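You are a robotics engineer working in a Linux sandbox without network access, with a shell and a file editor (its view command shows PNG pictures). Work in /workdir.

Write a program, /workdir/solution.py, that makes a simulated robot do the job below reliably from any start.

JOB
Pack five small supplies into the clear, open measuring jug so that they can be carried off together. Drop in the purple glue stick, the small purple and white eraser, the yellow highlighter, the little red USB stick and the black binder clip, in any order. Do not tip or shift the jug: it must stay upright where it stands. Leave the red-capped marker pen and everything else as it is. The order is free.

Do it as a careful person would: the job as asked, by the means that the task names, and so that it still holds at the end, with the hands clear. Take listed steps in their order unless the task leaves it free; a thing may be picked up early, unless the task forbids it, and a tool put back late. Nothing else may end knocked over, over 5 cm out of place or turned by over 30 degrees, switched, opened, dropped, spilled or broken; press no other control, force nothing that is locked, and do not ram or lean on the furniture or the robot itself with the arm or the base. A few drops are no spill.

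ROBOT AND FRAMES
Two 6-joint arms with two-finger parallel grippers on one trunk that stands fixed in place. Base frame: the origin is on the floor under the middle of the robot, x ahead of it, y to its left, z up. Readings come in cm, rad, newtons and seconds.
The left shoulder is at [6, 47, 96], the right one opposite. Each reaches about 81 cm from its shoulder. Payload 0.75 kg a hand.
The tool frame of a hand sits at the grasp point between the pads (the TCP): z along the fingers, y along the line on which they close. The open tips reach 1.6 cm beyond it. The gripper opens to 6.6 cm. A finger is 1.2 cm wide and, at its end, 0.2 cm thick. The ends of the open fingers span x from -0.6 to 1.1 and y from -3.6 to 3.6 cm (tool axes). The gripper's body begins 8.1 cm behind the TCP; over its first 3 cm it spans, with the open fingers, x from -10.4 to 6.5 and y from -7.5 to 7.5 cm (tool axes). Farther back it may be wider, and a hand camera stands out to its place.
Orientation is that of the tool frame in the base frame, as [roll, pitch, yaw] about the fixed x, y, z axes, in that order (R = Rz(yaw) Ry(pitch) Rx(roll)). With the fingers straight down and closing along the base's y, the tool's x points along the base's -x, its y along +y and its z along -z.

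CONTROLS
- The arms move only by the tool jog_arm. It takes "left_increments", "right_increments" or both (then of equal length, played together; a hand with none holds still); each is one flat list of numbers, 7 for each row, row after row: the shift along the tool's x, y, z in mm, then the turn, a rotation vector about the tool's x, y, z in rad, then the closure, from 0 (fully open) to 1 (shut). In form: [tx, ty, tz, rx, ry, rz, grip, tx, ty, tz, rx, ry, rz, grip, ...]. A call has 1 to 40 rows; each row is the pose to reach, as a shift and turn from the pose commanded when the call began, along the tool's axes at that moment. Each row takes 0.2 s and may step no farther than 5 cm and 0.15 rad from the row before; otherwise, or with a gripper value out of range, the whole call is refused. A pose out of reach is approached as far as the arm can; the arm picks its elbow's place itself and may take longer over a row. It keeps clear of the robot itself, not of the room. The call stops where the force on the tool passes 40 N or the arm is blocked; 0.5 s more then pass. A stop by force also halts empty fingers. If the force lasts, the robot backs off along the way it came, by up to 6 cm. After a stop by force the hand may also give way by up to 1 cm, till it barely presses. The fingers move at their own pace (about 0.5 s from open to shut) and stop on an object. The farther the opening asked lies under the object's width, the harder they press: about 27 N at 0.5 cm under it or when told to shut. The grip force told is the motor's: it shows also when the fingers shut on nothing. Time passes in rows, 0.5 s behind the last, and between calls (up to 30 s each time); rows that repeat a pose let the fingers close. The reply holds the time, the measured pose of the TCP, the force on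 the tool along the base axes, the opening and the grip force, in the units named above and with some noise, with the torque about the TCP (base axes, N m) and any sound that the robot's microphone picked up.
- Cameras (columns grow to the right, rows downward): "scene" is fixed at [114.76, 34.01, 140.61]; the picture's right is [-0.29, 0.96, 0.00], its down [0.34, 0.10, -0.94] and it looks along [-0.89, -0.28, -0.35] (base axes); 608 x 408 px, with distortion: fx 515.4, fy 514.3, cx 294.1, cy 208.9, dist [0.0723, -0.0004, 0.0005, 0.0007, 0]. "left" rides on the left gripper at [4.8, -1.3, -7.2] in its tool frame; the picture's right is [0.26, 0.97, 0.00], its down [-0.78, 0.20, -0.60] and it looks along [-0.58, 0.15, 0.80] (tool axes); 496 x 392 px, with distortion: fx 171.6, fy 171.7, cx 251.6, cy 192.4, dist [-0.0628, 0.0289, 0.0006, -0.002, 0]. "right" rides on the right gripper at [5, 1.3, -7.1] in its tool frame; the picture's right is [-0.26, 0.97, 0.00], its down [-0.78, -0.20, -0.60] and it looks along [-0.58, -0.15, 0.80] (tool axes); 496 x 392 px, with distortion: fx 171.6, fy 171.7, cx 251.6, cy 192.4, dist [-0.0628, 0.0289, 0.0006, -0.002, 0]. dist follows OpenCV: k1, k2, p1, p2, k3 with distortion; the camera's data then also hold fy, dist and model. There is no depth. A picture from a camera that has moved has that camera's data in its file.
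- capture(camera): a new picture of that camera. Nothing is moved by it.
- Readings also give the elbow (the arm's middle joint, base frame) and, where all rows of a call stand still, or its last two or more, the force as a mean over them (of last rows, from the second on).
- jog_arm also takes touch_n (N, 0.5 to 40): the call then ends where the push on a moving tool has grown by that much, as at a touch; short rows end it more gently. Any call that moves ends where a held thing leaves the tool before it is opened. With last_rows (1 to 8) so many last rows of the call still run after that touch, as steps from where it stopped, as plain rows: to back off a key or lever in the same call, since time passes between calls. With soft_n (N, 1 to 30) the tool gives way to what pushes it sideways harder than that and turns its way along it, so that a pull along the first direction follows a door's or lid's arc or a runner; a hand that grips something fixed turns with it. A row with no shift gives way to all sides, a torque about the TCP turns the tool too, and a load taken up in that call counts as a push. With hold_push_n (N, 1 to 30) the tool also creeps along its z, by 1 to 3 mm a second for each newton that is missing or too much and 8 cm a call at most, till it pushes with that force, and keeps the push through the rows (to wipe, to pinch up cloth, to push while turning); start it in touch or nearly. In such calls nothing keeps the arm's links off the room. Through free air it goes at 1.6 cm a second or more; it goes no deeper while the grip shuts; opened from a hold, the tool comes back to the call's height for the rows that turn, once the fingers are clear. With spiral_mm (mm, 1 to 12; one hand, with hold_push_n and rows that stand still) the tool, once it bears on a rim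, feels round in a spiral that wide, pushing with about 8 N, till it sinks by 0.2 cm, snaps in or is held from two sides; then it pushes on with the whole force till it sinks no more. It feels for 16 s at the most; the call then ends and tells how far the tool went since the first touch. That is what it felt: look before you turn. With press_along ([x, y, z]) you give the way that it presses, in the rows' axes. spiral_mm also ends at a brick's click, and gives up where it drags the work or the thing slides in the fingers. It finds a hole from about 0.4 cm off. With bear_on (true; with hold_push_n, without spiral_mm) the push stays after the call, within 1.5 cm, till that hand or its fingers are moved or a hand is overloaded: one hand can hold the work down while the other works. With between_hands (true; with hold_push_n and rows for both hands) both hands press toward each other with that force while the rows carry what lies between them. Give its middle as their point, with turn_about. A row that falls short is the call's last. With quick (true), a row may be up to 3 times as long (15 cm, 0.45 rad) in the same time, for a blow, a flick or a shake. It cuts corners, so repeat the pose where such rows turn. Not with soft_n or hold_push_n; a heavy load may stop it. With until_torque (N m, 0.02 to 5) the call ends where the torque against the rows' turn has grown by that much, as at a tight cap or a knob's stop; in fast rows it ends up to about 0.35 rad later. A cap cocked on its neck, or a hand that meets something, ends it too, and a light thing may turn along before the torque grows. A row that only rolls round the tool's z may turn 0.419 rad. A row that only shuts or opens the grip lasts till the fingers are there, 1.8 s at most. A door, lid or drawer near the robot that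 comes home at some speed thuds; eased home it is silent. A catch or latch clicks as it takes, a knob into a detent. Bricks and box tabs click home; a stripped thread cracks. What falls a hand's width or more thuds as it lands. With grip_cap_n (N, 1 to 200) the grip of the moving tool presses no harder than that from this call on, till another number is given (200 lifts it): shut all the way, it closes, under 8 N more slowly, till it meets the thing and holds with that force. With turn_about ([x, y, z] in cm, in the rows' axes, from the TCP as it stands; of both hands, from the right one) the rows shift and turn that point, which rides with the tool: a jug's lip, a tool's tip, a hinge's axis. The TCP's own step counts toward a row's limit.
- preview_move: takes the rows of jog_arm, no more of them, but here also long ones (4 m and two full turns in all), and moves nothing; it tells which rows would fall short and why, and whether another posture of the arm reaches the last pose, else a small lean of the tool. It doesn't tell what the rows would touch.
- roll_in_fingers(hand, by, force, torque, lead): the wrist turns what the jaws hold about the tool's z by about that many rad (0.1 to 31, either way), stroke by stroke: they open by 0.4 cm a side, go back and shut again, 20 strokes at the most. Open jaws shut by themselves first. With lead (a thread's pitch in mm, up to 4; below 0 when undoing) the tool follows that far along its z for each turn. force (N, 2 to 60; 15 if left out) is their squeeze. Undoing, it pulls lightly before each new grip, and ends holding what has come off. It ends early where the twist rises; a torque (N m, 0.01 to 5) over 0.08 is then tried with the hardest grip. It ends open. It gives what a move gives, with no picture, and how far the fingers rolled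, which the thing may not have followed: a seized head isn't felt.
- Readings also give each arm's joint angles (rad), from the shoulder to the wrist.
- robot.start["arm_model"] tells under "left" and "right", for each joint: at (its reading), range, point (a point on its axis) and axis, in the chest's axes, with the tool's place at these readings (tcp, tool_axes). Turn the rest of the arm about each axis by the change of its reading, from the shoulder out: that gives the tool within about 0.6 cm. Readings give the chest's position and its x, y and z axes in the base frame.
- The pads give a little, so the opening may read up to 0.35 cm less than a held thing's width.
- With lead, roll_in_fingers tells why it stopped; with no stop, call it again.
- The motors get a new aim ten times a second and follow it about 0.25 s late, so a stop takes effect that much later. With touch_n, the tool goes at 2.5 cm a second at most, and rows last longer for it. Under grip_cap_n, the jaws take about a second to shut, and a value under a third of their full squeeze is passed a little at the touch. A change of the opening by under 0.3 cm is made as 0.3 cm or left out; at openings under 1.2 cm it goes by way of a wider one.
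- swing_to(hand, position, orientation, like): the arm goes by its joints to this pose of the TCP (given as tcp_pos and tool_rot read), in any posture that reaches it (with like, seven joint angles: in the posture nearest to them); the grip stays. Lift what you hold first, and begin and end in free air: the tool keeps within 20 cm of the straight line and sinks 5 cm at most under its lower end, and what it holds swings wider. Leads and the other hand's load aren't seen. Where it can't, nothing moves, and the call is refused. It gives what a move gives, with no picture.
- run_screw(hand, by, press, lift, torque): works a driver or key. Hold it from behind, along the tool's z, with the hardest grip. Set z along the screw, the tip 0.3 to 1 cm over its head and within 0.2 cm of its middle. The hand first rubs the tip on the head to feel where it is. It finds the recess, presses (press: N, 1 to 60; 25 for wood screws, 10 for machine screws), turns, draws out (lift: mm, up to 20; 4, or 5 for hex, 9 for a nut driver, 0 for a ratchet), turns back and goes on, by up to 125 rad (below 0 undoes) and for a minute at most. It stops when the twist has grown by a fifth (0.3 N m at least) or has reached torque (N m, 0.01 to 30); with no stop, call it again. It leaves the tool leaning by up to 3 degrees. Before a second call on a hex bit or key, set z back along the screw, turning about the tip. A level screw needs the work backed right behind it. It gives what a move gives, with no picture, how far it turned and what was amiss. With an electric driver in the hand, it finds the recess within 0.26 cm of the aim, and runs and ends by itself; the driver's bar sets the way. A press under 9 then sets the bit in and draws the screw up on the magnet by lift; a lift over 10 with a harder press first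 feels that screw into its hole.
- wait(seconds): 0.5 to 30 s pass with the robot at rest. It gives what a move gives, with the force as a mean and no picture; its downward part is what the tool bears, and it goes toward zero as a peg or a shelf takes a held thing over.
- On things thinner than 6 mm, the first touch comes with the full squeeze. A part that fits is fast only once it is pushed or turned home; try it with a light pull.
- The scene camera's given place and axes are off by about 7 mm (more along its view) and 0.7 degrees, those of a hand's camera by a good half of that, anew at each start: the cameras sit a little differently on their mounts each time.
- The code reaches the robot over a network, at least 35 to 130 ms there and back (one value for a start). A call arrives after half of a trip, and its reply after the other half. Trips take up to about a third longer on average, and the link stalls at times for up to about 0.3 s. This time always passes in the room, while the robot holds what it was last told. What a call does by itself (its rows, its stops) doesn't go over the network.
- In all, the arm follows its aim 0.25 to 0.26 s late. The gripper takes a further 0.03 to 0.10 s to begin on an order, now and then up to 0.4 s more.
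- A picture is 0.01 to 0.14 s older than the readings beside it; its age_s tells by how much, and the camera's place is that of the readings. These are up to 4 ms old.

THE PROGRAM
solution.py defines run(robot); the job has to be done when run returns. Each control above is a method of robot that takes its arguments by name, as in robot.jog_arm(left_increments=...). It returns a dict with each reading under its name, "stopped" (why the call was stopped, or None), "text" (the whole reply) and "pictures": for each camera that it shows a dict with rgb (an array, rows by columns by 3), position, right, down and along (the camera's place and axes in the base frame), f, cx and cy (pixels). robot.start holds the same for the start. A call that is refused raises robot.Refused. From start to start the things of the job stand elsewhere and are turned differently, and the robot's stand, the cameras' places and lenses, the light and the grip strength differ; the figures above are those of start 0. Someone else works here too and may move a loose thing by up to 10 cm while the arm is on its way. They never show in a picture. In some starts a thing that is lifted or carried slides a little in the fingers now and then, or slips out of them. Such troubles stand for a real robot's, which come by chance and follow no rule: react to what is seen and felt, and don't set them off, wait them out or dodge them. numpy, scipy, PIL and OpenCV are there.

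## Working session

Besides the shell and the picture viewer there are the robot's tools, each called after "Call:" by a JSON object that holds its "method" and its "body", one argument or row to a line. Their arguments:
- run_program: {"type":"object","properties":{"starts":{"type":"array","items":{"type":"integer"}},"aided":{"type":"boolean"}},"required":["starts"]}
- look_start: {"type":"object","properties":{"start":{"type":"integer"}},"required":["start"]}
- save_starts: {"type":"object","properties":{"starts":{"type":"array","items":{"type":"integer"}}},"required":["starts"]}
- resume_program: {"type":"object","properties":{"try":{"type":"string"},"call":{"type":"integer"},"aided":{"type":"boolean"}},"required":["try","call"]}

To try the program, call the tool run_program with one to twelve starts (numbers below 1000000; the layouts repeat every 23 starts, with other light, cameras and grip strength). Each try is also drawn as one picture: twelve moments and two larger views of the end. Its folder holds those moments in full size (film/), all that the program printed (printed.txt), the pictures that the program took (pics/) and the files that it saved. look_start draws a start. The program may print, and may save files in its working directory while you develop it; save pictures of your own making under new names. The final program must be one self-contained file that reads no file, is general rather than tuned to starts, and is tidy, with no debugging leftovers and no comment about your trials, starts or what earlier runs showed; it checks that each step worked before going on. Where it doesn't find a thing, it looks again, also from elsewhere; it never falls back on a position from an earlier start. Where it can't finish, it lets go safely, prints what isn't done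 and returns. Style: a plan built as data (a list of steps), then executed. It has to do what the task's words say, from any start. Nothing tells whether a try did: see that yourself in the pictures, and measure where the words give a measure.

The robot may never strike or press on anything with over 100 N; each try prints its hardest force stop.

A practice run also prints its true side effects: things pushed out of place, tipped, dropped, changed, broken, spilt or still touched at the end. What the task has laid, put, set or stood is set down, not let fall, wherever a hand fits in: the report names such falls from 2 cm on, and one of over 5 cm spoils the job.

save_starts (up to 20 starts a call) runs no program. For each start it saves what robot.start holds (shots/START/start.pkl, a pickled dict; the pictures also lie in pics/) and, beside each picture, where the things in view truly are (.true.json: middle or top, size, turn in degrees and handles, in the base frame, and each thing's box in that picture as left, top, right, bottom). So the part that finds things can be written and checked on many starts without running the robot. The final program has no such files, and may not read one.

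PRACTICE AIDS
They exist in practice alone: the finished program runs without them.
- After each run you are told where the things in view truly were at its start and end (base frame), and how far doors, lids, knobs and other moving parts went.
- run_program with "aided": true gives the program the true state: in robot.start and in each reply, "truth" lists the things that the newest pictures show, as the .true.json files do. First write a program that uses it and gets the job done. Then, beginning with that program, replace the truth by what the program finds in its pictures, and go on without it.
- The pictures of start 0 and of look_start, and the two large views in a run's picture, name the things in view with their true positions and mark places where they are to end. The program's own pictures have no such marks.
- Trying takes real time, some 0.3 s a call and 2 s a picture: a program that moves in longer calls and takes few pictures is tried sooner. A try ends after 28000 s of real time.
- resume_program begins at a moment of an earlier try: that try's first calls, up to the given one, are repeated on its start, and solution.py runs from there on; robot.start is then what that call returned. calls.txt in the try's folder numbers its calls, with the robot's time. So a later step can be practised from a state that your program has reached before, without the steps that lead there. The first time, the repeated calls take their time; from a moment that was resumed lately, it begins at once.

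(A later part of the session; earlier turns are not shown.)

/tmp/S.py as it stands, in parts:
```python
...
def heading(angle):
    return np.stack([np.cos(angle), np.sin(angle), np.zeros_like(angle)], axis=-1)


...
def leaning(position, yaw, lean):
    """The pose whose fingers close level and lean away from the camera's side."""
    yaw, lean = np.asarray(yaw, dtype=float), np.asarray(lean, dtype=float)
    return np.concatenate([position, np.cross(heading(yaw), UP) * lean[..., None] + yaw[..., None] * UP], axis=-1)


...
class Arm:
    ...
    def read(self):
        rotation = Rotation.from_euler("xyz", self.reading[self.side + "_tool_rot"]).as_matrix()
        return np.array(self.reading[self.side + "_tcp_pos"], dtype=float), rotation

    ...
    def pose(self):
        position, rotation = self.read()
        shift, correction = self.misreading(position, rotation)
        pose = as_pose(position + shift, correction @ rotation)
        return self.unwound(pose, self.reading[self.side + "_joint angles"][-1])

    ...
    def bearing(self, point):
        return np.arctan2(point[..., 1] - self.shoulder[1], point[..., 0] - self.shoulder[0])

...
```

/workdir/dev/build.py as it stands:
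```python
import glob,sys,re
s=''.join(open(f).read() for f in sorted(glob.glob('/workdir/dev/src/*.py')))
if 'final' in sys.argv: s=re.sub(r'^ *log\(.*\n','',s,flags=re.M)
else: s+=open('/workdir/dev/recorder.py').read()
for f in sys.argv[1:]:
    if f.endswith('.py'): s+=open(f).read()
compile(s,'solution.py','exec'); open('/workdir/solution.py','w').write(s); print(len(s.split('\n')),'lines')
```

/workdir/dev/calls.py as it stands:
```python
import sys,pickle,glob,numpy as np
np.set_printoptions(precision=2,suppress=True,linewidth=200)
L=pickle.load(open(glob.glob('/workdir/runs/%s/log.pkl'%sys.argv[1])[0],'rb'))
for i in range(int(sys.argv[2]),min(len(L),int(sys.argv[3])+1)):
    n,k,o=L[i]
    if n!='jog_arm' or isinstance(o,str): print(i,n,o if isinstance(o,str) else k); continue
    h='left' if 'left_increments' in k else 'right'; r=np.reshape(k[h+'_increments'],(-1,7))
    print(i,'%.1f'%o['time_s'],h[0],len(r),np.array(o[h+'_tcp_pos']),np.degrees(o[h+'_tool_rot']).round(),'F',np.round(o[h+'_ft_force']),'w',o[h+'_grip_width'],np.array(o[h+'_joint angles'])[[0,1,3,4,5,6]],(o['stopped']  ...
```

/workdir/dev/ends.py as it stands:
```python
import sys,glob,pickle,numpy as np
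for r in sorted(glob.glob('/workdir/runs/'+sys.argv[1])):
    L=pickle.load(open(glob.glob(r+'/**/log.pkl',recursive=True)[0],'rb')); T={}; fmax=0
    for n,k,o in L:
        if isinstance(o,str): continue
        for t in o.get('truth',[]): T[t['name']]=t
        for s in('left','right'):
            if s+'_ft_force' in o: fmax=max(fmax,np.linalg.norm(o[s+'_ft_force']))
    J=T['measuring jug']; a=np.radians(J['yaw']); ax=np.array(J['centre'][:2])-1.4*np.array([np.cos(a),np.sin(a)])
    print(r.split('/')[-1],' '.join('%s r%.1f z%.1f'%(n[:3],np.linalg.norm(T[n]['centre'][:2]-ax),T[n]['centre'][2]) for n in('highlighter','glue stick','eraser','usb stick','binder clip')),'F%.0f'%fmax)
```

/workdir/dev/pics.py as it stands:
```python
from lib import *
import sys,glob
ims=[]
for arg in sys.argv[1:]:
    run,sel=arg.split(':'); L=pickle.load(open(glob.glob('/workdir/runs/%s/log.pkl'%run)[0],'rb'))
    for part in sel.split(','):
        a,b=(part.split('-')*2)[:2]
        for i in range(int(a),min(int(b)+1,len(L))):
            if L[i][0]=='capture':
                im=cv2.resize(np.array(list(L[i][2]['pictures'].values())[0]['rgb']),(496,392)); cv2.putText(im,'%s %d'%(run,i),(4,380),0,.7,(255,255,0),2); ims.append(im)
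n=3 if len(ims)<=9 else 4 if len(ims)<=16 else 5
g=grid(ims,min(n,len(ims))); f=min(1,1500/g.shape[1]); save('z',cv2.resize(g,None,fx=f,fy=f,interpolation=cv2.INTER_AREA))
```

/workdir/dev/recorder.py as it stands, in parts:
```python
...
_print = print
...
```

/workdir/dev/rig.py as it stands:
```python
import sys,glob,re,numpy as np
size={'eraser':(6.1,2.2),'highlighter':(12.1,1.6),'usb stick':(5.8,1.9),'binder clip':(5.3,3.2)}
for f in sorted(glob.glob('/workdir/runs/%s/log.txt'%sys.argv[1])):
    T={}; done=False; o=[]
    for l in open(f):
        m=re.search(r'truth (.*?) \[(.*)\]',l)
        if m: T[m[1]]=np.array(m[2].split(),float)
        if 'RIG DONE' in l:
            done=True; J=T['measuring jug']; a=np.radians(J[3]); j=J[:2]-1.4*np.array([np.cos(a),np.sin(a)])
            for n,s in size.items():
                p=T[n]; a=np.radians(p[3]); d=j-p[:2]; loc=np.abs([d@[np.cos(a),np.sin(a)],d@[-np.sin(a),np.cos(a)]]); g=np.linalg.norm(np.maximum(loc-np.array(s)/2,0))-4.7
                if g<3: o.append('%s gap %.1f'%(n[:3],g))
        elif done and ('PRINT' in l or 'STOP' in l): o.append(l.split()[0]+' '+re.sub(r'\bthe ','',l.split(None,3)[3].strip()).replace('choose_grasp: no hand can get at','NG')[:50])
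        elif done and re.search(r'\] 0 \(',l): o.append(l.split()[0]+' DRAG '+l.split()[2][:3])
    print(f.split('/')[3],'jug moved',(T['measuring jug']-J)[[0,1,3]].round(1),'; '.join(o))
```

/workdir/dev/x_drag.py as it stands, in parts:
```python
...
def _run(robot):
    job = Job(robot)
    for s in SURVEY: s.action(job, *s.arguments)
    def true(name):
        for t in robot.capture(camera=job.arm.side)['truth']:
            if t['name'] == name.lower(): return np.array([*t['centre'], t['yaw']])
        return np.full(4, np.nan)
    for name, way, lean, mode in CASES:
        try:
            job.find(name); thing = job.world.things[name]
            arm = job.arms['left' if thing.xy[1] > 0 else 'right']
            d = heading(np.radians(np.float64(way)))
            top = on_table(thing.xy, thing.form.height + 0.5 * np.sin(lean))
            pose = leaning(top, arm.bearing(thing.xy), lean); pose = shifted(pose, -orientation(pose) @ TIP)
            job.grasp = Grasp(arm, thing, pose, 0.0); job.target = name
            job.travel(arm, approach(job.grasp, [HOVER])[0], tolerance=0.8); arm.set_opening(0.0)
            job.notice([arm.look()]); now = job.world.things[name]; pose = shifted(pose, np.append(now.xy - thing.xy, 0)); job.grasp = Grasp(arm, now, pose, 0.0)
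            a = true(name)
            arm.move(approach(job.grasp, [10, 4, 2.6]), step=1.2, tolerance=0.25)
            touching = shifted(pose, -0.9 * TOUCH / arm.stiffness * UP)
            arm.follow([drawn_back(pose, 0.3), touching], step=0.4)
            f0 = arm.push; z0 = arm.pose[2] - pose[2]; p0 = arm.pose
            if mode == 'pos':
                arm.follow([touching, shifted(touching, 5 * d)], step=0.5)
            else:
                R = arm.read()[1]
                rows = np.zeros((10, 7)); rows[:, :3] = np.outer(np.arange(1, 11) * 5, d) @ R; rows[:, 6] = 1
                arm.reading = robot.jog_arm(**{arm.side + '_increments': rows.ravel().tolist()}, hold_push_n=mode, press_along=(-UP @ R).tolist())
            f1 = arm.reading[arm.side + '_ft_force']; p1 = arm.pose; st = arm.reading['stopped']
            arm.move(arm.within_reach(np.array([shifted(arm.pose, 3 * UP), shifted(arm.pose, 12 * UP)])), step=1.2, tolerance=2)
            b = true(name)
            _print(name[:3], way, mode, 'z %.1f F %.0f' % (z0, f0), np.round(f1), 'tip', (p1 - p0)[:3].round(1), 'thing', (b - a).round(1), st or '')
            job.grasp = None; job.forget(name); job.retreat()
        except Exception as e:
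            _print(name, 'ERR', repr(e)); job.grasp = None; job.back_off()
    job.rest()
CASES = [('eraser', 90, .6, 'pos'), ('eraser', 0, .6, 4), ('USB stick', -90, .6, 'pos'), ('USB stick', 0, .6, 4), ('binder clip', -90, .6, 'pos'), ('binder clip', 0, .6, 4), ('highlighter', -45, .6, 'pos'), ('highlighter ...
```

Call:
{"method": "run_program", "body": {
  "starts": [1,4,7,10,13,18],
  "aided": true
}}

```text
start 1: the program ran to its end; ended at 892 s after 424 calls; force stops 0; side effects: none; picture: runs/032_start1/film.png
truly, at the start (base frame, cm): glue stick middle [54.0, 20.9, 89.8], turned -159.0 degrees; measuring jug middle [41.0, -0.2, 92.2], turned -72.0 degrees; eraser middle [34.3, 24.5, 85.6], turned -83.0 degrees; highlighter middle [47.8, -30.7, 85.8], turned -61.0 degrees; usb stick middle [33.3, -24.2, 85.4], turned 129.0 degrees; binder clip middle [39.3, -22.6, 85.8], turned 177.0 degrees; marker pen middle [44.0, 27.0, 85.9], turned 0.0 degrees
truly, at the end (base frame, cm): glue stick middle [41.5, 0.3, 91.4], turned -147.0 degrees; measuring jug middle [41.0, -0.2, 92.2], turned -72.0 degrees; highlighter middle [40.4, 1.6, 90.0], turned -120.0 degrees; usb stick middle [38.4, -6.2, 85.9], turned 159.0 degrees; binder clip middle [37.7, 2.5, 89.1], turned -140.0 degrees; marker pen middle [44.0, 27.0, 85.9], turned 0.0 degrees
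truly, parts that move: pen case lid turns from 0 (shut) to 100 (open) degrees: -0 at the start, -0 to -0 on the way, -0 at the end; pen case lid turns from 0 (shut) to 100 (open) degrees: -0 at the start, -0 to -0 on the way, -0 at the end; pen case lid turns from 0 (shut) to 100 (open) degrees: -0 at the start, -0 to -0 on the way, -0 at the end; main switch turns from 0 (shut) to 90 (open) degrees: 90 at the start, 90 to 90 on the way, 90 at the end; pen button slides from 0 (shut) to 5 (open) mm: -0 at the start, -0 to -0 on the way, -0 at the end
rig eraser Setback('the hand has no room at the eraser')
Not done: still to pack: USB stick
setbacks 28 cpu 268

start 4: the program ran to its end; ended at 365 s after 231 calls; force stops 0; side effects: none; picture: runs/032_start4/film.png
truly, at the start (base frame, cm): glue stick middle [43.7, 17.8, 89.8], turned 83.0 degrees; measuring jug middle [42.1, -1.4, 92.2], turned -4.0 degrees; eraser middle [44.2, 11.9, 85.6], turned 97.0 degrees; highlighter middle [48.8, -27.2, 85.8], turned 95.0 degrees; usb stick middle [38.3, -15.7, 85.4], turned 42.0 degrees; binder clip middle [40.4, -22.8, 85.8], turned -15.0 degrees; marker pen middle [44.0, 27.0, 85.9], turned 0.0 degrees
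truly, at the end (base frame, cm): glue stick middle [39.6, -0.7, 91.2], turned 73.0 degrees; measuring jug middle [42.0, -1.4, 92.2], turned -4.0 degrees; highlighter middle [41.1, -1.5, 90.0], turned -132.0 degrees; binder clip middle [41.5, -3.6, 90.0], turned 23.0 degrees; marker pen middle [44.0, 27.0, 85.9], turned 0.0 degrees
truly, parts that move: pen case lid turns from 0 (shut) to 100 (open) degrees: -0 at the start, -0 to -0 on the way, -0 at the end; pen case lid turns from 0 (shut) to 100 (open) degrees: -0 at the start, -0 to -0 on the way, -0 at the end; pen case lid turns from 0 (shut) to 100 (open) degrees: -0 at the start, -0 to -0 on the way, -0 at the end; emergency stop slides from 0 (shut) to 8 (open) mm: 0 at the start, 0 to 0 on the way, 0 at the end; main switch turns from 0 (shut) to 90 (open) degrees: 90 at the start, 90 to 90 on the way, 90 at the end
rig binder clip Setback('the right hand has no free way')
rig eraser Setback('the hand has no room at the eraser')
All five supplies are in the jug.
setbacks 0 cpu 39

start 7: the program ran to its end; ended at 466 s after 298 calls; force stops 0; side effects: none; picture: runs/032_start7/film.png
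truly, at the start (base frame, cm): glue stick middle [54.5, 3.8, 89.8], turned -113.0 degrees; measuring jug middle [41.0, -7.9, 92.2], turned 2.0 degrees; eraser middle [33.3, 4.5, 85.6], turned -121.0 degrees; highlighter middle [52.4, -37.4, 85.8], turned -59.0 degrees; usb stick middle [46.1, -24.2, 85.4], turned 135.0 degrees; binder clip middle [37.7, -25.6, 85.8], turned -25.0 degrees; marker pen middle [44.0, 22.0, 85.9], turned 0.0 degrees
truly, at the end (base frame, cm): glue stick middle [39.0, -8.0, 91.8], turned 179.0 degrees; measuring jug middle [41.0, -8.0, 92.2], turned 3.0 degrees; eraser middle [41.5, -10.0, 88.5], turned -163.0 degrees; highlighter middle [40.2, -8.4, 90.1], turned -137.0 degrees; marker pen middle [44.0, 22.0, 85.9], turned 0.0 degrees
truly, parts that move: pen case lid turns from 0 (shut) to 100 (open) degrees: -0 at the start, -0 to -0 on the way, -0 at the end; pen case lid turns from 0 (shut) to 100 (open) degrees: -0 at the start, -0 to -0 on the way, -0 at the end; pen case lid turns from 0 (shut) to 100 (open) degrees: -0 at the start, -0 to -0 on the way, -0 at the end; emergency stop slides from 0 (shut) to 8 (open) mm: 0 at the start, 0 to 0 on the way, 0 at the end; top drawer unit drawer slides from 0 (shut) to 455 (open) mm: 0 at the start, 0 to 0 on the way, 0 at the end; pen button slides from 0 (shut) to 5 (open) mm: -0 at the start, -0 to -0 on the way, -0 at the end; main switch turns from 0 (shut) to 90 (open) degrees: 90 at the start, 90 to 90 on the way, 90 at the end
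rig binder clip Setback('the right hand has no free way')
All five supplies are in the jug.
setbacks 2 cpu 40

start 10: the program ran to its end; ended at 587 s after 294 calls; force stops 0; side effects: none; picture: runs/032_start10/film.png
truly, at the start (base frame, cm): glue stick middle [54.2, 17.4, 89.8], turned 115.0 degrees; measuring jug middle [36.7, -9.4, 92.2], turned -3.0 degrees; eraser middle [34.4, 9.2, 85.6], turned -19.0 degrees; highlighter middle [49.8, -33.1, 85.8], turned 52.0 degrees; usb stick middle [51.1, -22.5, 85.4], turned 72.0 degrees; binder clip middle [34.7, -40.2, 85.8], turned -169.0 degrees; marker pen middle [44.0, 22.0, 85.9], turned 0.0 degrees
truly, at the end (base frame, cm): glue stick middle [35.0, -9.4, 88.7], turned 59.0 degrees; measuring jug middle [36.7, -9.4, 92.2], turned -3.0 degrees; highlighter middle [35.3, -9.1, 92.8], turned -116.0 degrees; marker pen middle [44.0, 22.0, 85.9], turned 0.0 degrees
truly, parts that move: pen case lid turns from 0 (shut) to 100 (open) degrees: -0 at the start, -0 to -0 on the way, -0 at the end; pen case lid turns from 0 (shut) to 100 (open) degrees: -0 at the start, -0 to -0 on the way, -0 at the end; pen case lid turns from 0 (shut) to 100 (open) degrees: -0 at the start, -0 to -0 on the way, -0 at the end; emergency stop slides from 0 (shut) to 8 (open) mm: 0 at the start, 0 to 0 on the way, 0 at the end; main switch turns from 0 (shut) to 90 (open) degrees: 90 at the start, 90 to 90 on the way, 90 at the end
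All five supplies are in the jug.
setbacks 4 cpu 141

start 13: the program ran to its end; ended at 430 s after 246 calls; force stops 0; side effects: none; picture: runs/032_start13/film.png
truly, at the start (base frame, cm): glue stick middle [59.2, 10.1, 89.8], turned -47.0 degrees; measuring jug middle [42.1, 3.1, 92.2], turned 3.0 degrees; eraser middle [43.8, 18.5, 85.6], turned 76.0 degrees; highlighter middle [60.3, -25.5, 85.8], turned 8.0 degrees; usb stick middle [52.7, -10.6, 85.4], turned 147.0 degrees; binder clip middle [41.8, -34.3, 85.8], turned 10.0 degrees; marker pen middle [49.0, 32.0, 85.9], turned 0.0 degrees
truly, at the end (base frame, cm): glue stick middle [39.6, 1.3, 91.0], turned -56.0 degrees; measuring jug middle [42.0, 3.1, 92.2], turned 3.0 degrees; eraser middle [40.1, 5.2, 88.5], turned 141.0 degrees; highlighter middle [41.3, 2.7, 90.1], turned -131.0 degrees; binder clip middle [38.4, 6.2, 89.8], turned 4.0 degrees; marker pen middle [49.0, 32.0, 85.9], turned 0.0 degrees
truly, parts that move: pen case lid turns from 0 (shut) to 100 (open) degrees: -0 at the start, -0 to -0 on the way, -0 at the end; pen button slides from 0 (shut) to 5 (open) mm: -0 at the start, -0 to -0 on the way, -0 at the end; pen case lid turns from 0 (shut) to 100 (open) degrees: -0 at the start, -0 to -0 on the way, -0 at the end; pen case lid turns from 0 (shut) to 100 (open) degrees: -0 at the start, -0 to -0 on the way, -0 at the end; emergency stop slides from 0 (shut) to 8 (open) mm: 0 at the start, 0 to 0 on the way, 0 at the end
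rig USB stick Setback('the right hand has no free way')
All five supplies are in the jug.
setbacks 0 cpu 41

start 18: the program ran to its end; ended at 546 s after 319 calls; force stops 0; side effects: none; picture: runs/032_start18/film.png
truly, at the start (base frame, cm): glue stick middle [56.2, 12.4, 89.8], turned 58.0 degrees; measuring jug middle [38.5, -1.4, 92.2], turned -11.0 degrees; eraser middle [42.0, 17.2, 85.6], turned -124.0 degrees; highlighter middle [50.0, -30.7, 85.8], turned -16.0 degrees; usb stick middle [40.9, -17.2, 85.4], turned -33.0 degrees; binder clip middle [31.8, -32.8, 85.8], turned 0.0 degrees; marker pen middle [44.0, 27.0, 85.9], turned 0.0 degrees
truly, at the end (base frame, cm): glue stick middle [35.9, -0.7, 91.6], turned -7.0 degrees; measuring jug middle [38.5, -1.4, 92.2], turned -11.0 degrees; highlighter middle [37.3, -1.0, 89.9], turned -123.0 degrees; usb stick middle [38.7, -4.0, 88.1], turned 34.0 degrees; binder clip middle [40.8, -0.5, 88.0], turned 126.0 degrees; marker pen middle [44.0, 27.0, 85.9], turned 0.0 degrees
truly, parts that move: pen case lid turns from 0 (shut) to 100 (open) degrees: -0 at the start, -0 to -0 on the way, -0 at the end; pen case lid turns from 0 (shut) to 100 (open) degrees: -0 at the start, -0 to -0 on the way, -0 at the end; pen case lid turns from 0 (shut) to 100 (open) degrees: -0 at the start, -0 to -0 on the way, -0 at the end; pen button slides from 0 (shut) to 5 (open) mm: -0 at the start, -0 to -0 on the way, -0 at the end; main switch turns from 0 (shut) to 90 (open) degrees: 90 at the start, 90 to 90 on the way, 90 at the end
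All five supplies are in the jug.
setbacks 5 cpu 72
```

```bash
cd /workdir/dev; python rig.py '032*'; python ends.py '032*'; python build.py final
```

```text
032_start1 jug moved [0. 0. 0.] usb gap 0.9; 175 NG USB stick; 179 NG USB stick; 181 NG USB stick; 183 NG USB stick; 233 DRAG USB; 250 drag: USB stick has not come along with fingers; 252 DRAG USB; 269 drag: USB stick has not come along with fingers; 271 DRAG USB; 274 hover: USB stick lies otherwise than it did; 278 DRAG USB; 281 hover: USB stick lies otherwise than it did; 288 hover: USB stick lies otherwise than it did; 295 hover: USB stick lies otherwise than it did; 302 hover: USB stick lies otherwise than it did; 309 hover: USB stick lies otherwise than it did; 313 DRAG USB; 316 hover: USB stick lies otherwise than it did; 320 DRAG USB; 323 hover: USB stick lies otherwise than it did; 327 DRAG USB; 330 hover: USB stick lies otherwise than it did; 334 DRAG USB; 337 hover: USB stick lies otherwise than it did; 344 hover: USB stick lies otherwise than it did; 351 hover: USB stick lies otherwise than it did; 358 hover: USB stick lies otherwise than it did; 365 hover: USB stick lies otherwise than it did; 369 DRAG USB; 372 hover: USB stick lies otherwise than it did; 376 DRAG USB; 379 hover: USB stick lies otherwise than it did; 383 DRAG USB; 386 hover: USB stick lies otherwise than it did; 390 DRAG USB; 394 hover: USB stick lies otherwise than it did; 401 hover: USB stick lies otherwise than it did; 408 hover: USB stick lies otherwise than it did; 415 hover: USB stick lies otherwise than it did; 422 hover: USB stick lies otherwise than it did; 424 Not done: still to pack: USB stick
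032_start10 jug moved [0. 0. 0.] hig gap 0.7; 115 NG highlighter; 117 NG highlighter; 119 NG highlighter; 121 NG highlighter; 294 All five supplies are in jug.
032_start13 jug moved [-0.1  0.   0. ] era gap 2.2; 246 All five supplies are in jug.
032_start18 jug moved [0. 0. 0.] usb gap 1.7; 161 close_in: hand has no room at eraser; 194 hover: hand has no room at USB stick; 199 NG USB stick; 201 NG USB stick; 203 NG USB stick; 253 DRAG USB; 319 All five supplies are in jug.
032_start4 jug moved [-0.1  0.   0. ] 231 All five supplies are in jug.
032_start7 jug moved [ 0.  -0.1  1. ] 177 hover: hand has no room at USB stick; 192 grip: fingers did not get USB stick; 298 All five supplies are in jug.
032_start1 hig r0.5 z90.0 glu r1.2 z91.4 era r2.2 z86.0 usb r7.6 z85.9 bin r3.2 z89.1 F28
032_start10 hig r0.2 z92.8 glu r0.3 z88.7 era r3.0 z86.5 usb r3.3 z89.0 bin r3.2 z87.9 F27
032_start13 hig r0.8 z90.1 glu r2.0 z91.0 era r2.2 z88.5 usb r3.4 z87.5 bin r3.9 z89.8 F31
032_start18 hig r0.2 z89.9 glu r1.3 z91.6 era r1.1 z86.0 usb r3.3 z88.1 bin r3.7 z88.0 F26
032_start4 hig r0.5 z90.0 glu r1.2 z91.2 era r1.3 z86.0 usb r3.3 z86.3 bin r2.5 z90.0 F29
032_start7 hig r0.7 z90.1 glu r0.6 z91.8 era r2.7 z88.5 usb r3.1 z85.8 bin r2.6 z87.9 F27
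1526 lines
```

```bash
cd /workdir/dev; awk '$1>=228 && $1<=296' ../runs/032_start1/log.txt | grep -v "jug \[.*\] \[\|fused" | cut -c1-190; grep "truth usb" ../runs/032_start1/log.txt | awk '$1<228' | tail -1; python calls.py 032_start1 238 246;  python pics.py 032_start1:233-240,250-258,271-275
```

```text
233 393.1     saw USB5(39.5,-5.8)0.65 mar7(48.5,26.4)0.87 bin8(67.8,-33.6)0.20
233 393.1     saw 
233 393.1 USB stick right [37.38 -5.61 87.32] [  8.68 -49.24   0.  ] 0 (1.0, 0.0)
237 404.2     saw USB5(40.4,-5.8)0.49
237 404.2   aim [40.37 -5.83] [0.84 0.  ] 4.18
239 406.7     saw USB5(40.5,-5.8)0.55 mar7(48.6,26.2)0.08
239 406.7   aim [40.49 -5.79] [0.12 0.04] 0.31
241 410.8   touch 0.32 [-7.0, -11.4, 8.5] False
242 412.0   touch 0.29 [-4.5, -11.0, 14.3] False
250 427.2     saw USB5(39.6,-5.8)0.51 mar7(64.0,-8.9)0.05
250 427.2 PRINT drag: the USB stick has not come along with the fingers
252 428.2     saw USB5(39.6,-5.8)0.40
252 428.2 USB stick right [37.37 -5.35 87.25] [  8.68 -49.24  60.  ] 0 (1.0, 0.0)
255 433.0     saw USB5(40.4,-5.7)0.48
255 433.0   aim [40.36 -5.65] [0.74 0.13] 3.42
258 436.2     saw USB5(40.2,-5.7)0.57 mar7(66.2,-8.8)0.11
258 436.2   aim [40.25 -5.7 ] [-0.12 -0.04] 1.92
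260 440.1   touch 0.20 [-6.7, -10.7, 8.1] False
261 441.3   touch 0.20 [-6.9, -12.2, 12.8] False
263 446.6       truth usb stick [ 38.4  -6.2  85.9 159.   90. ]
269 455.4     saw USB6(39.3,-6.8)0.35 mar7(63.9,-8.9)0.09
269 455.4 PRINT drag: the USB stick has not come along with the fingers
271 456.6     saw USB6(39.3,-6.8)0.37
271 456.6 USB stick right [36.99 -6.3  88.16] [  8.68 -49.24  90.  ] 0 (1.0, 0.0)
274 461.8     saw USB5(40.5,-6.3)0.44
274 461.8   aim [40.55 -6.33] [1.23 0.46] 10.88
274 461.8 PRINT hover: the USB stick lies otherwise than it did
278 468.6     saw USB6(39.3,-6.8)0.39
278 468.6 USB stick right [37.11 -6.41 88.31] [  8.68 -49.24  30.  ] 0 (1.0, 0.0)
281 473.4     saw USB5(40.8,-6.5)0.46 mar7(37.9,26.1)0.22
281 473.4   aim [40.8  -6.55] [1.5  0.21] 13.04
281 473.4 PRINT hover: the USB stick lies otherwise than it did
285 479.3     saw USB6(39.3,-6.8)0.34
285 479.3 USB stick right [37.73 -6.59 86.92] [ 17.07 -36.73  16.66] 3.66 (0.6, 0.0)
288 496.6     saw USB5(40.4,-6.6)0.42 mar7(38.1,26.2)0.11
288 496.6   aim [40.39 -6.59] [1.11 0.21] 11.87
288 496.6 PRINT hover: the USB stick lies otherwise than it did
292 502.6     saw USB6(39.3,-6.8)0.36
292 502.6 USB stick right [37.76 -6.61 86.92] [ 17.06 -36.74  16.65] 3.66 (0.6, 0.0)
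295 520.4     saw USB5(40.3,-6.6)0.45 mar7(38.0,26.1)0.10
295 520.4   aim [40.33 -6.6 ] [1.02 0.21] 12.33
295 520.4 PRINT hover: the USB stick lies otherwise than it did
 68 112.4       truth usb stick [ 38.7  -5.2  85.4 159.    0. ]
238 406.7 r 8 [33.89 -7.05 91.13] [169.  49. 177.] F [ -6. -12.   3.] w 0.0 [ 1.24  0.33  1.9  -1.2   0.79  2.05] 
239 capture {'camera': 'right'}
240 408.5 r 5 [36.58 -6.37 88.94] [168.  49. 177.] F [ -7. -13.   3.] w 0.0 [ 1.18  0.41  1.86 -1.26  0.72  2.08] 
241 410.8 r 8 [38.39 -5.78 87.72] [166.  49. 175.] F [ -7. -11.   8.] w 0.0 [ 1.14  0.47  1.83 -1.32  0.68  2.13] 
242 412.0 r 3 [38.58 -5.69 87.69] [167.  50. 176.] F [ -4. -11.  14.] w 0.0 [ 1.14  0.47  1.81 -1.32  0.69  2.12] 
243 412.8 r 1 [38.56 -5.69 87.68] [168.  50. 177.] F [-2. -6.  7.] w 0.0 [ 1.14  0.47  1.81 -1.3   0.69  2.09] 
244 417.1 r 18 [ 37.03 -10.82  86.93] [165.  51. 176.] F [ 7. 23.  9.] w 0.0 [ 1.11  0.36  2.07 -1.57  0.62  2.38] 
245 418.3 r 3 [ 37.01 -10.88  86.93] [165.  50. 176.] F [ 5. 22.  9.] w 0.0 [ 1.11  0.36  2.08 -1.57  0.62  2.38] 
246 419.9 r 5 [ 37.03 -12.93  89.37] [171.  47. 180.] F [-1. -2. -9.] w 0.0 [ 1.09  0.26  2.07 -1.29  0.64  2.05] 
```

View /workdir/pics/z.png

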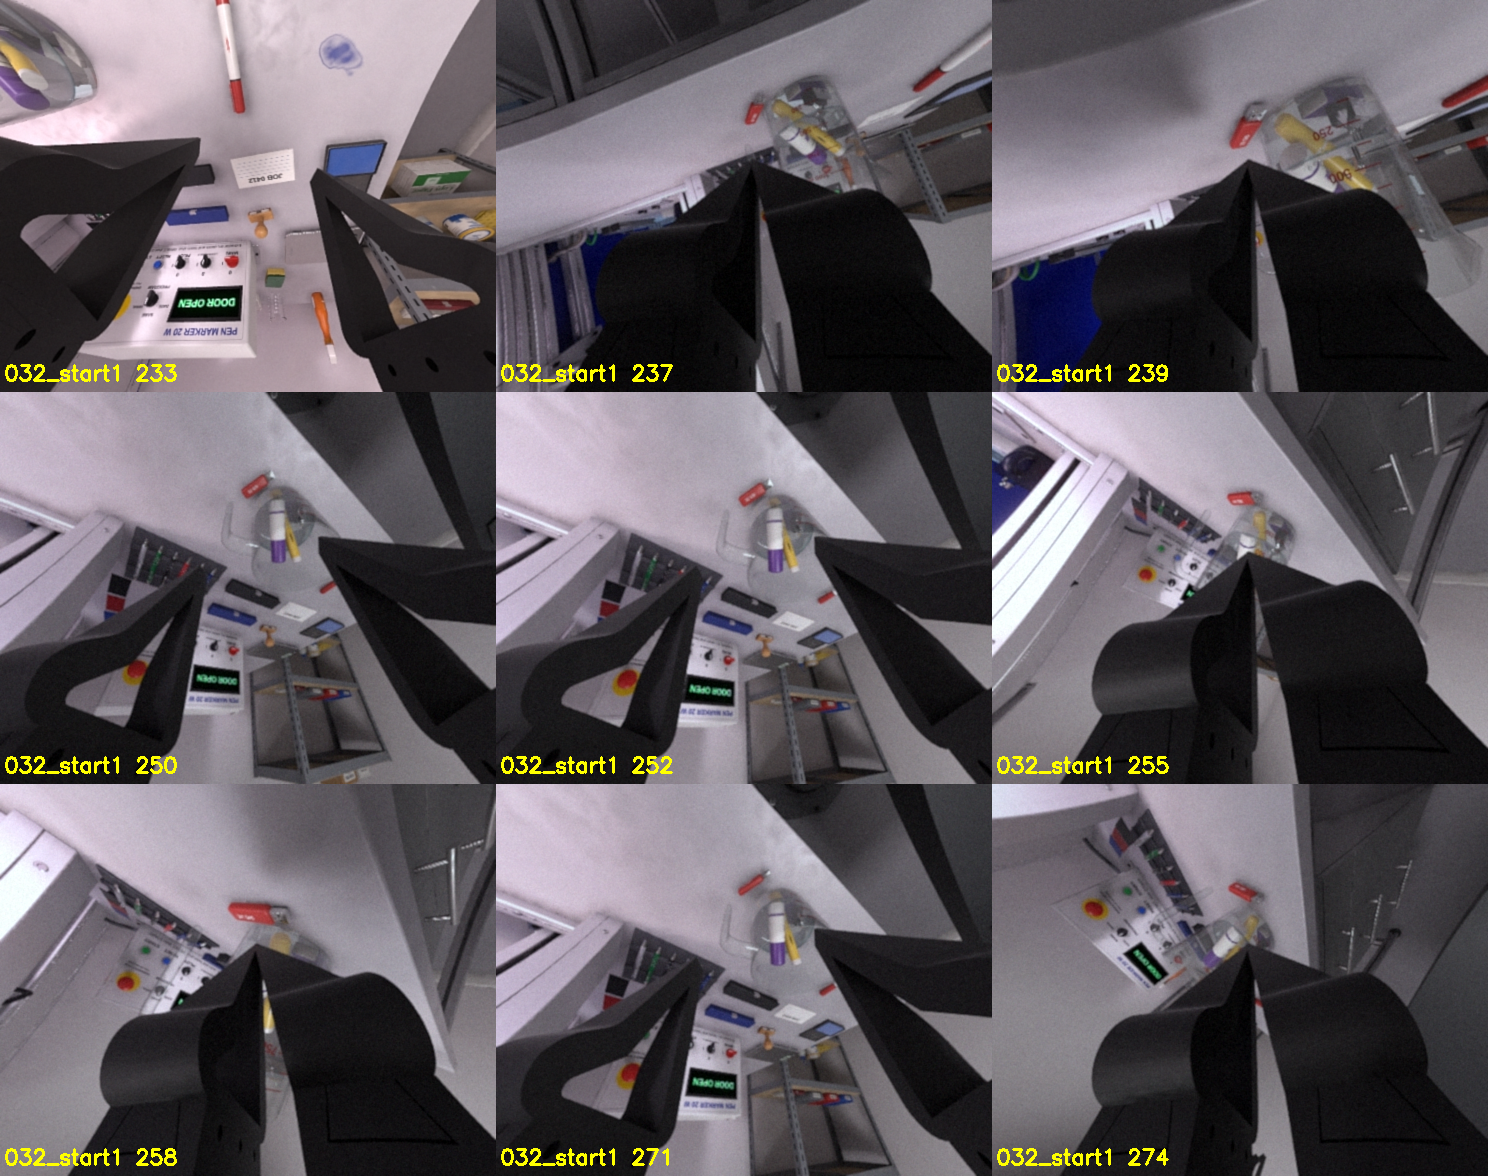

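```bash
cd /workdir/dev; grep "\] 0 (" ../runs/032_start18/log.txt; python - <<'E'
s=open('x_drag.py').read()
s=s.replace("for name, way, lean, mode in CASES:","for name, way, lean, roll, mode in CASES:")
s=s.replace("d = heading(np.radians(np.float64(way)))","d = heading(arm.bearing(thing.xy) + np.radians(np.float64(way)))")
s=s.replace("pose = leaning(top, arm.bearing(thing.xy), lean);","pose = leaning(top, arm.bearing(thing.xy), lean); pose[3:] += roll * heading(pose[5]);")
s=s.replace("np.arange(1, 11) * 5","np.maximum(np.arange(-1, 9), 0) * 3.5").replace("_print(name[:3], way, mode,","_print(name[:3], way, lean, roll, mode,")
s=s[:s.index('CASES = ')]+'''CASES = [(n, w, l, r, f) for n in ('USB stick', 'eraser', 'binder clip') for l, r, f in ((.85, 0, 4), (.85, .15, 4), (.3, .7, 4), (.3, .7, 10), (-.5, 0, 4)) for w in (0, 180)]
'''
open('x_drag2.py','w').write(s)
E
python build.py x_drag2.py
```

```text
253 448.4 USB stick right [37.62 -9.15 87.59] [30.  0. 60.] 0 (1.0, 0.0)
1619 lines
```

Call:
{"method": "run_program", "body": {
  "starts": [13],
  "aided": true
}}

```text
start 13: the program ran to its end; ended at 534 s after 362 calls; force stops 6, the hardest at 44 N; side effects: jug was pushed out of place; picture: runs/033_start13/film.png
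truly, at the start (base frame, cm): glue stick middle [59.2, 10.1, 89.8], turned -47.0 degrees; measuring jug middle [42.1, 3.1, 92.2], turned 3.0 degrees; eraser middle [43.8, 18.5, 85.6], turned 76.0 degrees; highlighter middle [60.3, -25.5, 85.8], turned 8.0 degrees; usb stick middle [52.7, -10.6, 85.4], turned 147.0 degrees; binder clip middle [41.8, -34.3, 85.8], turned 10.0 degrees; marker pen middle [49.0, 32.0, 85.9], turned 0.0 degrees
truly, at the end (base frame, cm): glue stick middle [59.2, 10.1, 89.8], turned -47.0 degrees; measuring jug middle [48.9, 2.5, 92.2], turned -16.0 degrees; eraser middle [44.3, 18.0, 85.6], turned 71.0 degrees; highlighter middle [60.3, -25.5, 85.8], turned 8.0 degrees; usb stick middle [51.1, -11.7, 85.4], turned 140.0 degrees; binder clip middle [38.9, -41.8, 85.8], turned 24.0 degrees; marker pen middle [49.0, 32.0, 85.9], turned 0.0 degrees
truly, parts that move: pen case lid turns from 0 (shut) to 100 (open) degrees: -0 at the start, -0 to -0 on the way, -0 at the end; emergency stop slides from 0 (shut) to 8 (open) mm: 0 at the start, 0 to 0 on the way, 0 at the end; pen case lid turns from 0 (shut) to 100 (open) degrees: -0 at the start, -0 to -0 on the way, -0 at the end; top drawer unit drawer slides from 0 (shut) to 455 (open) mm: 0 at the start, 0 to 0 on the way, 0 at the end; pen case lid turns from 0 (shut) to 100 (open) degrees: -0 at the start, -0 to -0 on the way, -0 at the end
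k('the right hand has no free way')
USB 0 -0.5 0 4 z 1.1 F 1 [-12.  -9.  -0.] tip [ 0.3  0.2 -0.1] thing [0.1 0.1 0.  1. ] 
USB 180 -0.5 0 4 z 1.9 F 2 [24. 18. 10.] tip [-2.  -1.5 -1.3] thing [-2.1 -1.6  0.  -1. ] 
era 0 0.85 0 4 z 0.3 F 9 [-10.   8.   8.] tip [ 2.3 -1.8 -1.1] thing [-0.2 -0.1  0.  -3. ] 
era 180 0.85 0 4 z 0.3 F 10 [ 1. -0.  4.] tip [-1.9  1.6 -1. ] thing [ 0.2 -0.1  0.   0. ] 
era 0 0.85 0.15 4 z 0.0 F 7 [-10.   8.   9.] tip [ 2.4 -1.7 -0.6] thing [ 0.3 -0.3  0.  -3. ] 
era 180 0.85 0.15 4 z 0.0 F 9 [ 2. -1.  5.] tip [-1.7  1.7 -1.1] thing [0.2 0.  0.  1. ] 
era 0 0.3 0.7 4 z 2.7 F 0 [-11.  15.   6.] tip [ 2.2 -1.8 -0.1] thing [0. 0. 0. 0.] 
eraser ERR Setback('stopped in row 2 (left hand): the force on the tool passed its limit at 41 N (the readings are from after the stop); the commanded pose is now the measured one')
eraser ERR Setback('stopped in row 2 (left hand): the force on the tool passed its limit at 44 N (the readings are from after the stop); the commanded pose is now the measured one')
eraser ERR Setback('the left hand does not get where it should')
eraser ERR Setback('stopped in row 2 (left hand): the force on the tool passed its limit at 40 N (the readings are from after the stop); the commanded pose is now the measured one')
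eraser ERR Setback('stopped in row 2 (left hand): the force on the tool passed its limit at 40 N (the readings are from after the stop); the commanded pose is now the measured one')
bin 0 0.85 0 4 z -0.2 F 5 [-12.  -4.  11.] tip [ 3.   1.  -1.4] thing [ 1.3 -0.9  0.   2. ] 
bin 180 0.85 0 4 z -0.3 F 5 [6. 2. 5.] tip [-1.9 -0.6 -1.6] thing [ 0.1 -1.5  0.   1. ] 
bin 0 0.85 0.15 4 z -0.3 F 4 [-13.  -4.   8.] tip [ 3.   0.8 -0.9] thing [ 1.4 -1.   0.   1. ] 
bin 180 0.85 0.15 4 z -0.2 F 4 [8. 2. 7.] tip [-1.9 -0.2 -1.4] thing [ 0.1 -1.   0.   2. ] 
bin 0 0.3 0.7 4 z -0.2 F 7 [-15.   3.   8.] tip [ 2.5  0.7 -0.6] thing [ 1.5 -0.8  0.   0. ] 
bin 180 0.3 0.7 4 z -0.2 F 9 [10.  1. 10.] tip [-2.7  0.5 -1. ] thing [-0.5 -0.5  0.   8. ] 
bin 0 0.3 0.7 10 z -0.3 F 6 [ 1. -0.  2.] tip [ 0.7  0.3 -1.1] thing [-6.4 -1.4  0.  -2. ] stopped in row 7 (right hand): the force on the tool passed its limit at 40 N (the readings are from after the stop); the commanded pose is now the measured one
bin 180 0.3 0.7 10 z -0.3 F 7 [ 5. -0. 13.] tip [-2.7  0.3 -1.1] thing [-0.4 -0.4  0.   2. ] 
binder clip ERR Setback('the right hand has no free way')
binder clip ERR Setback('the right hand has no free way')
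setbacks -1 cpu 25
```

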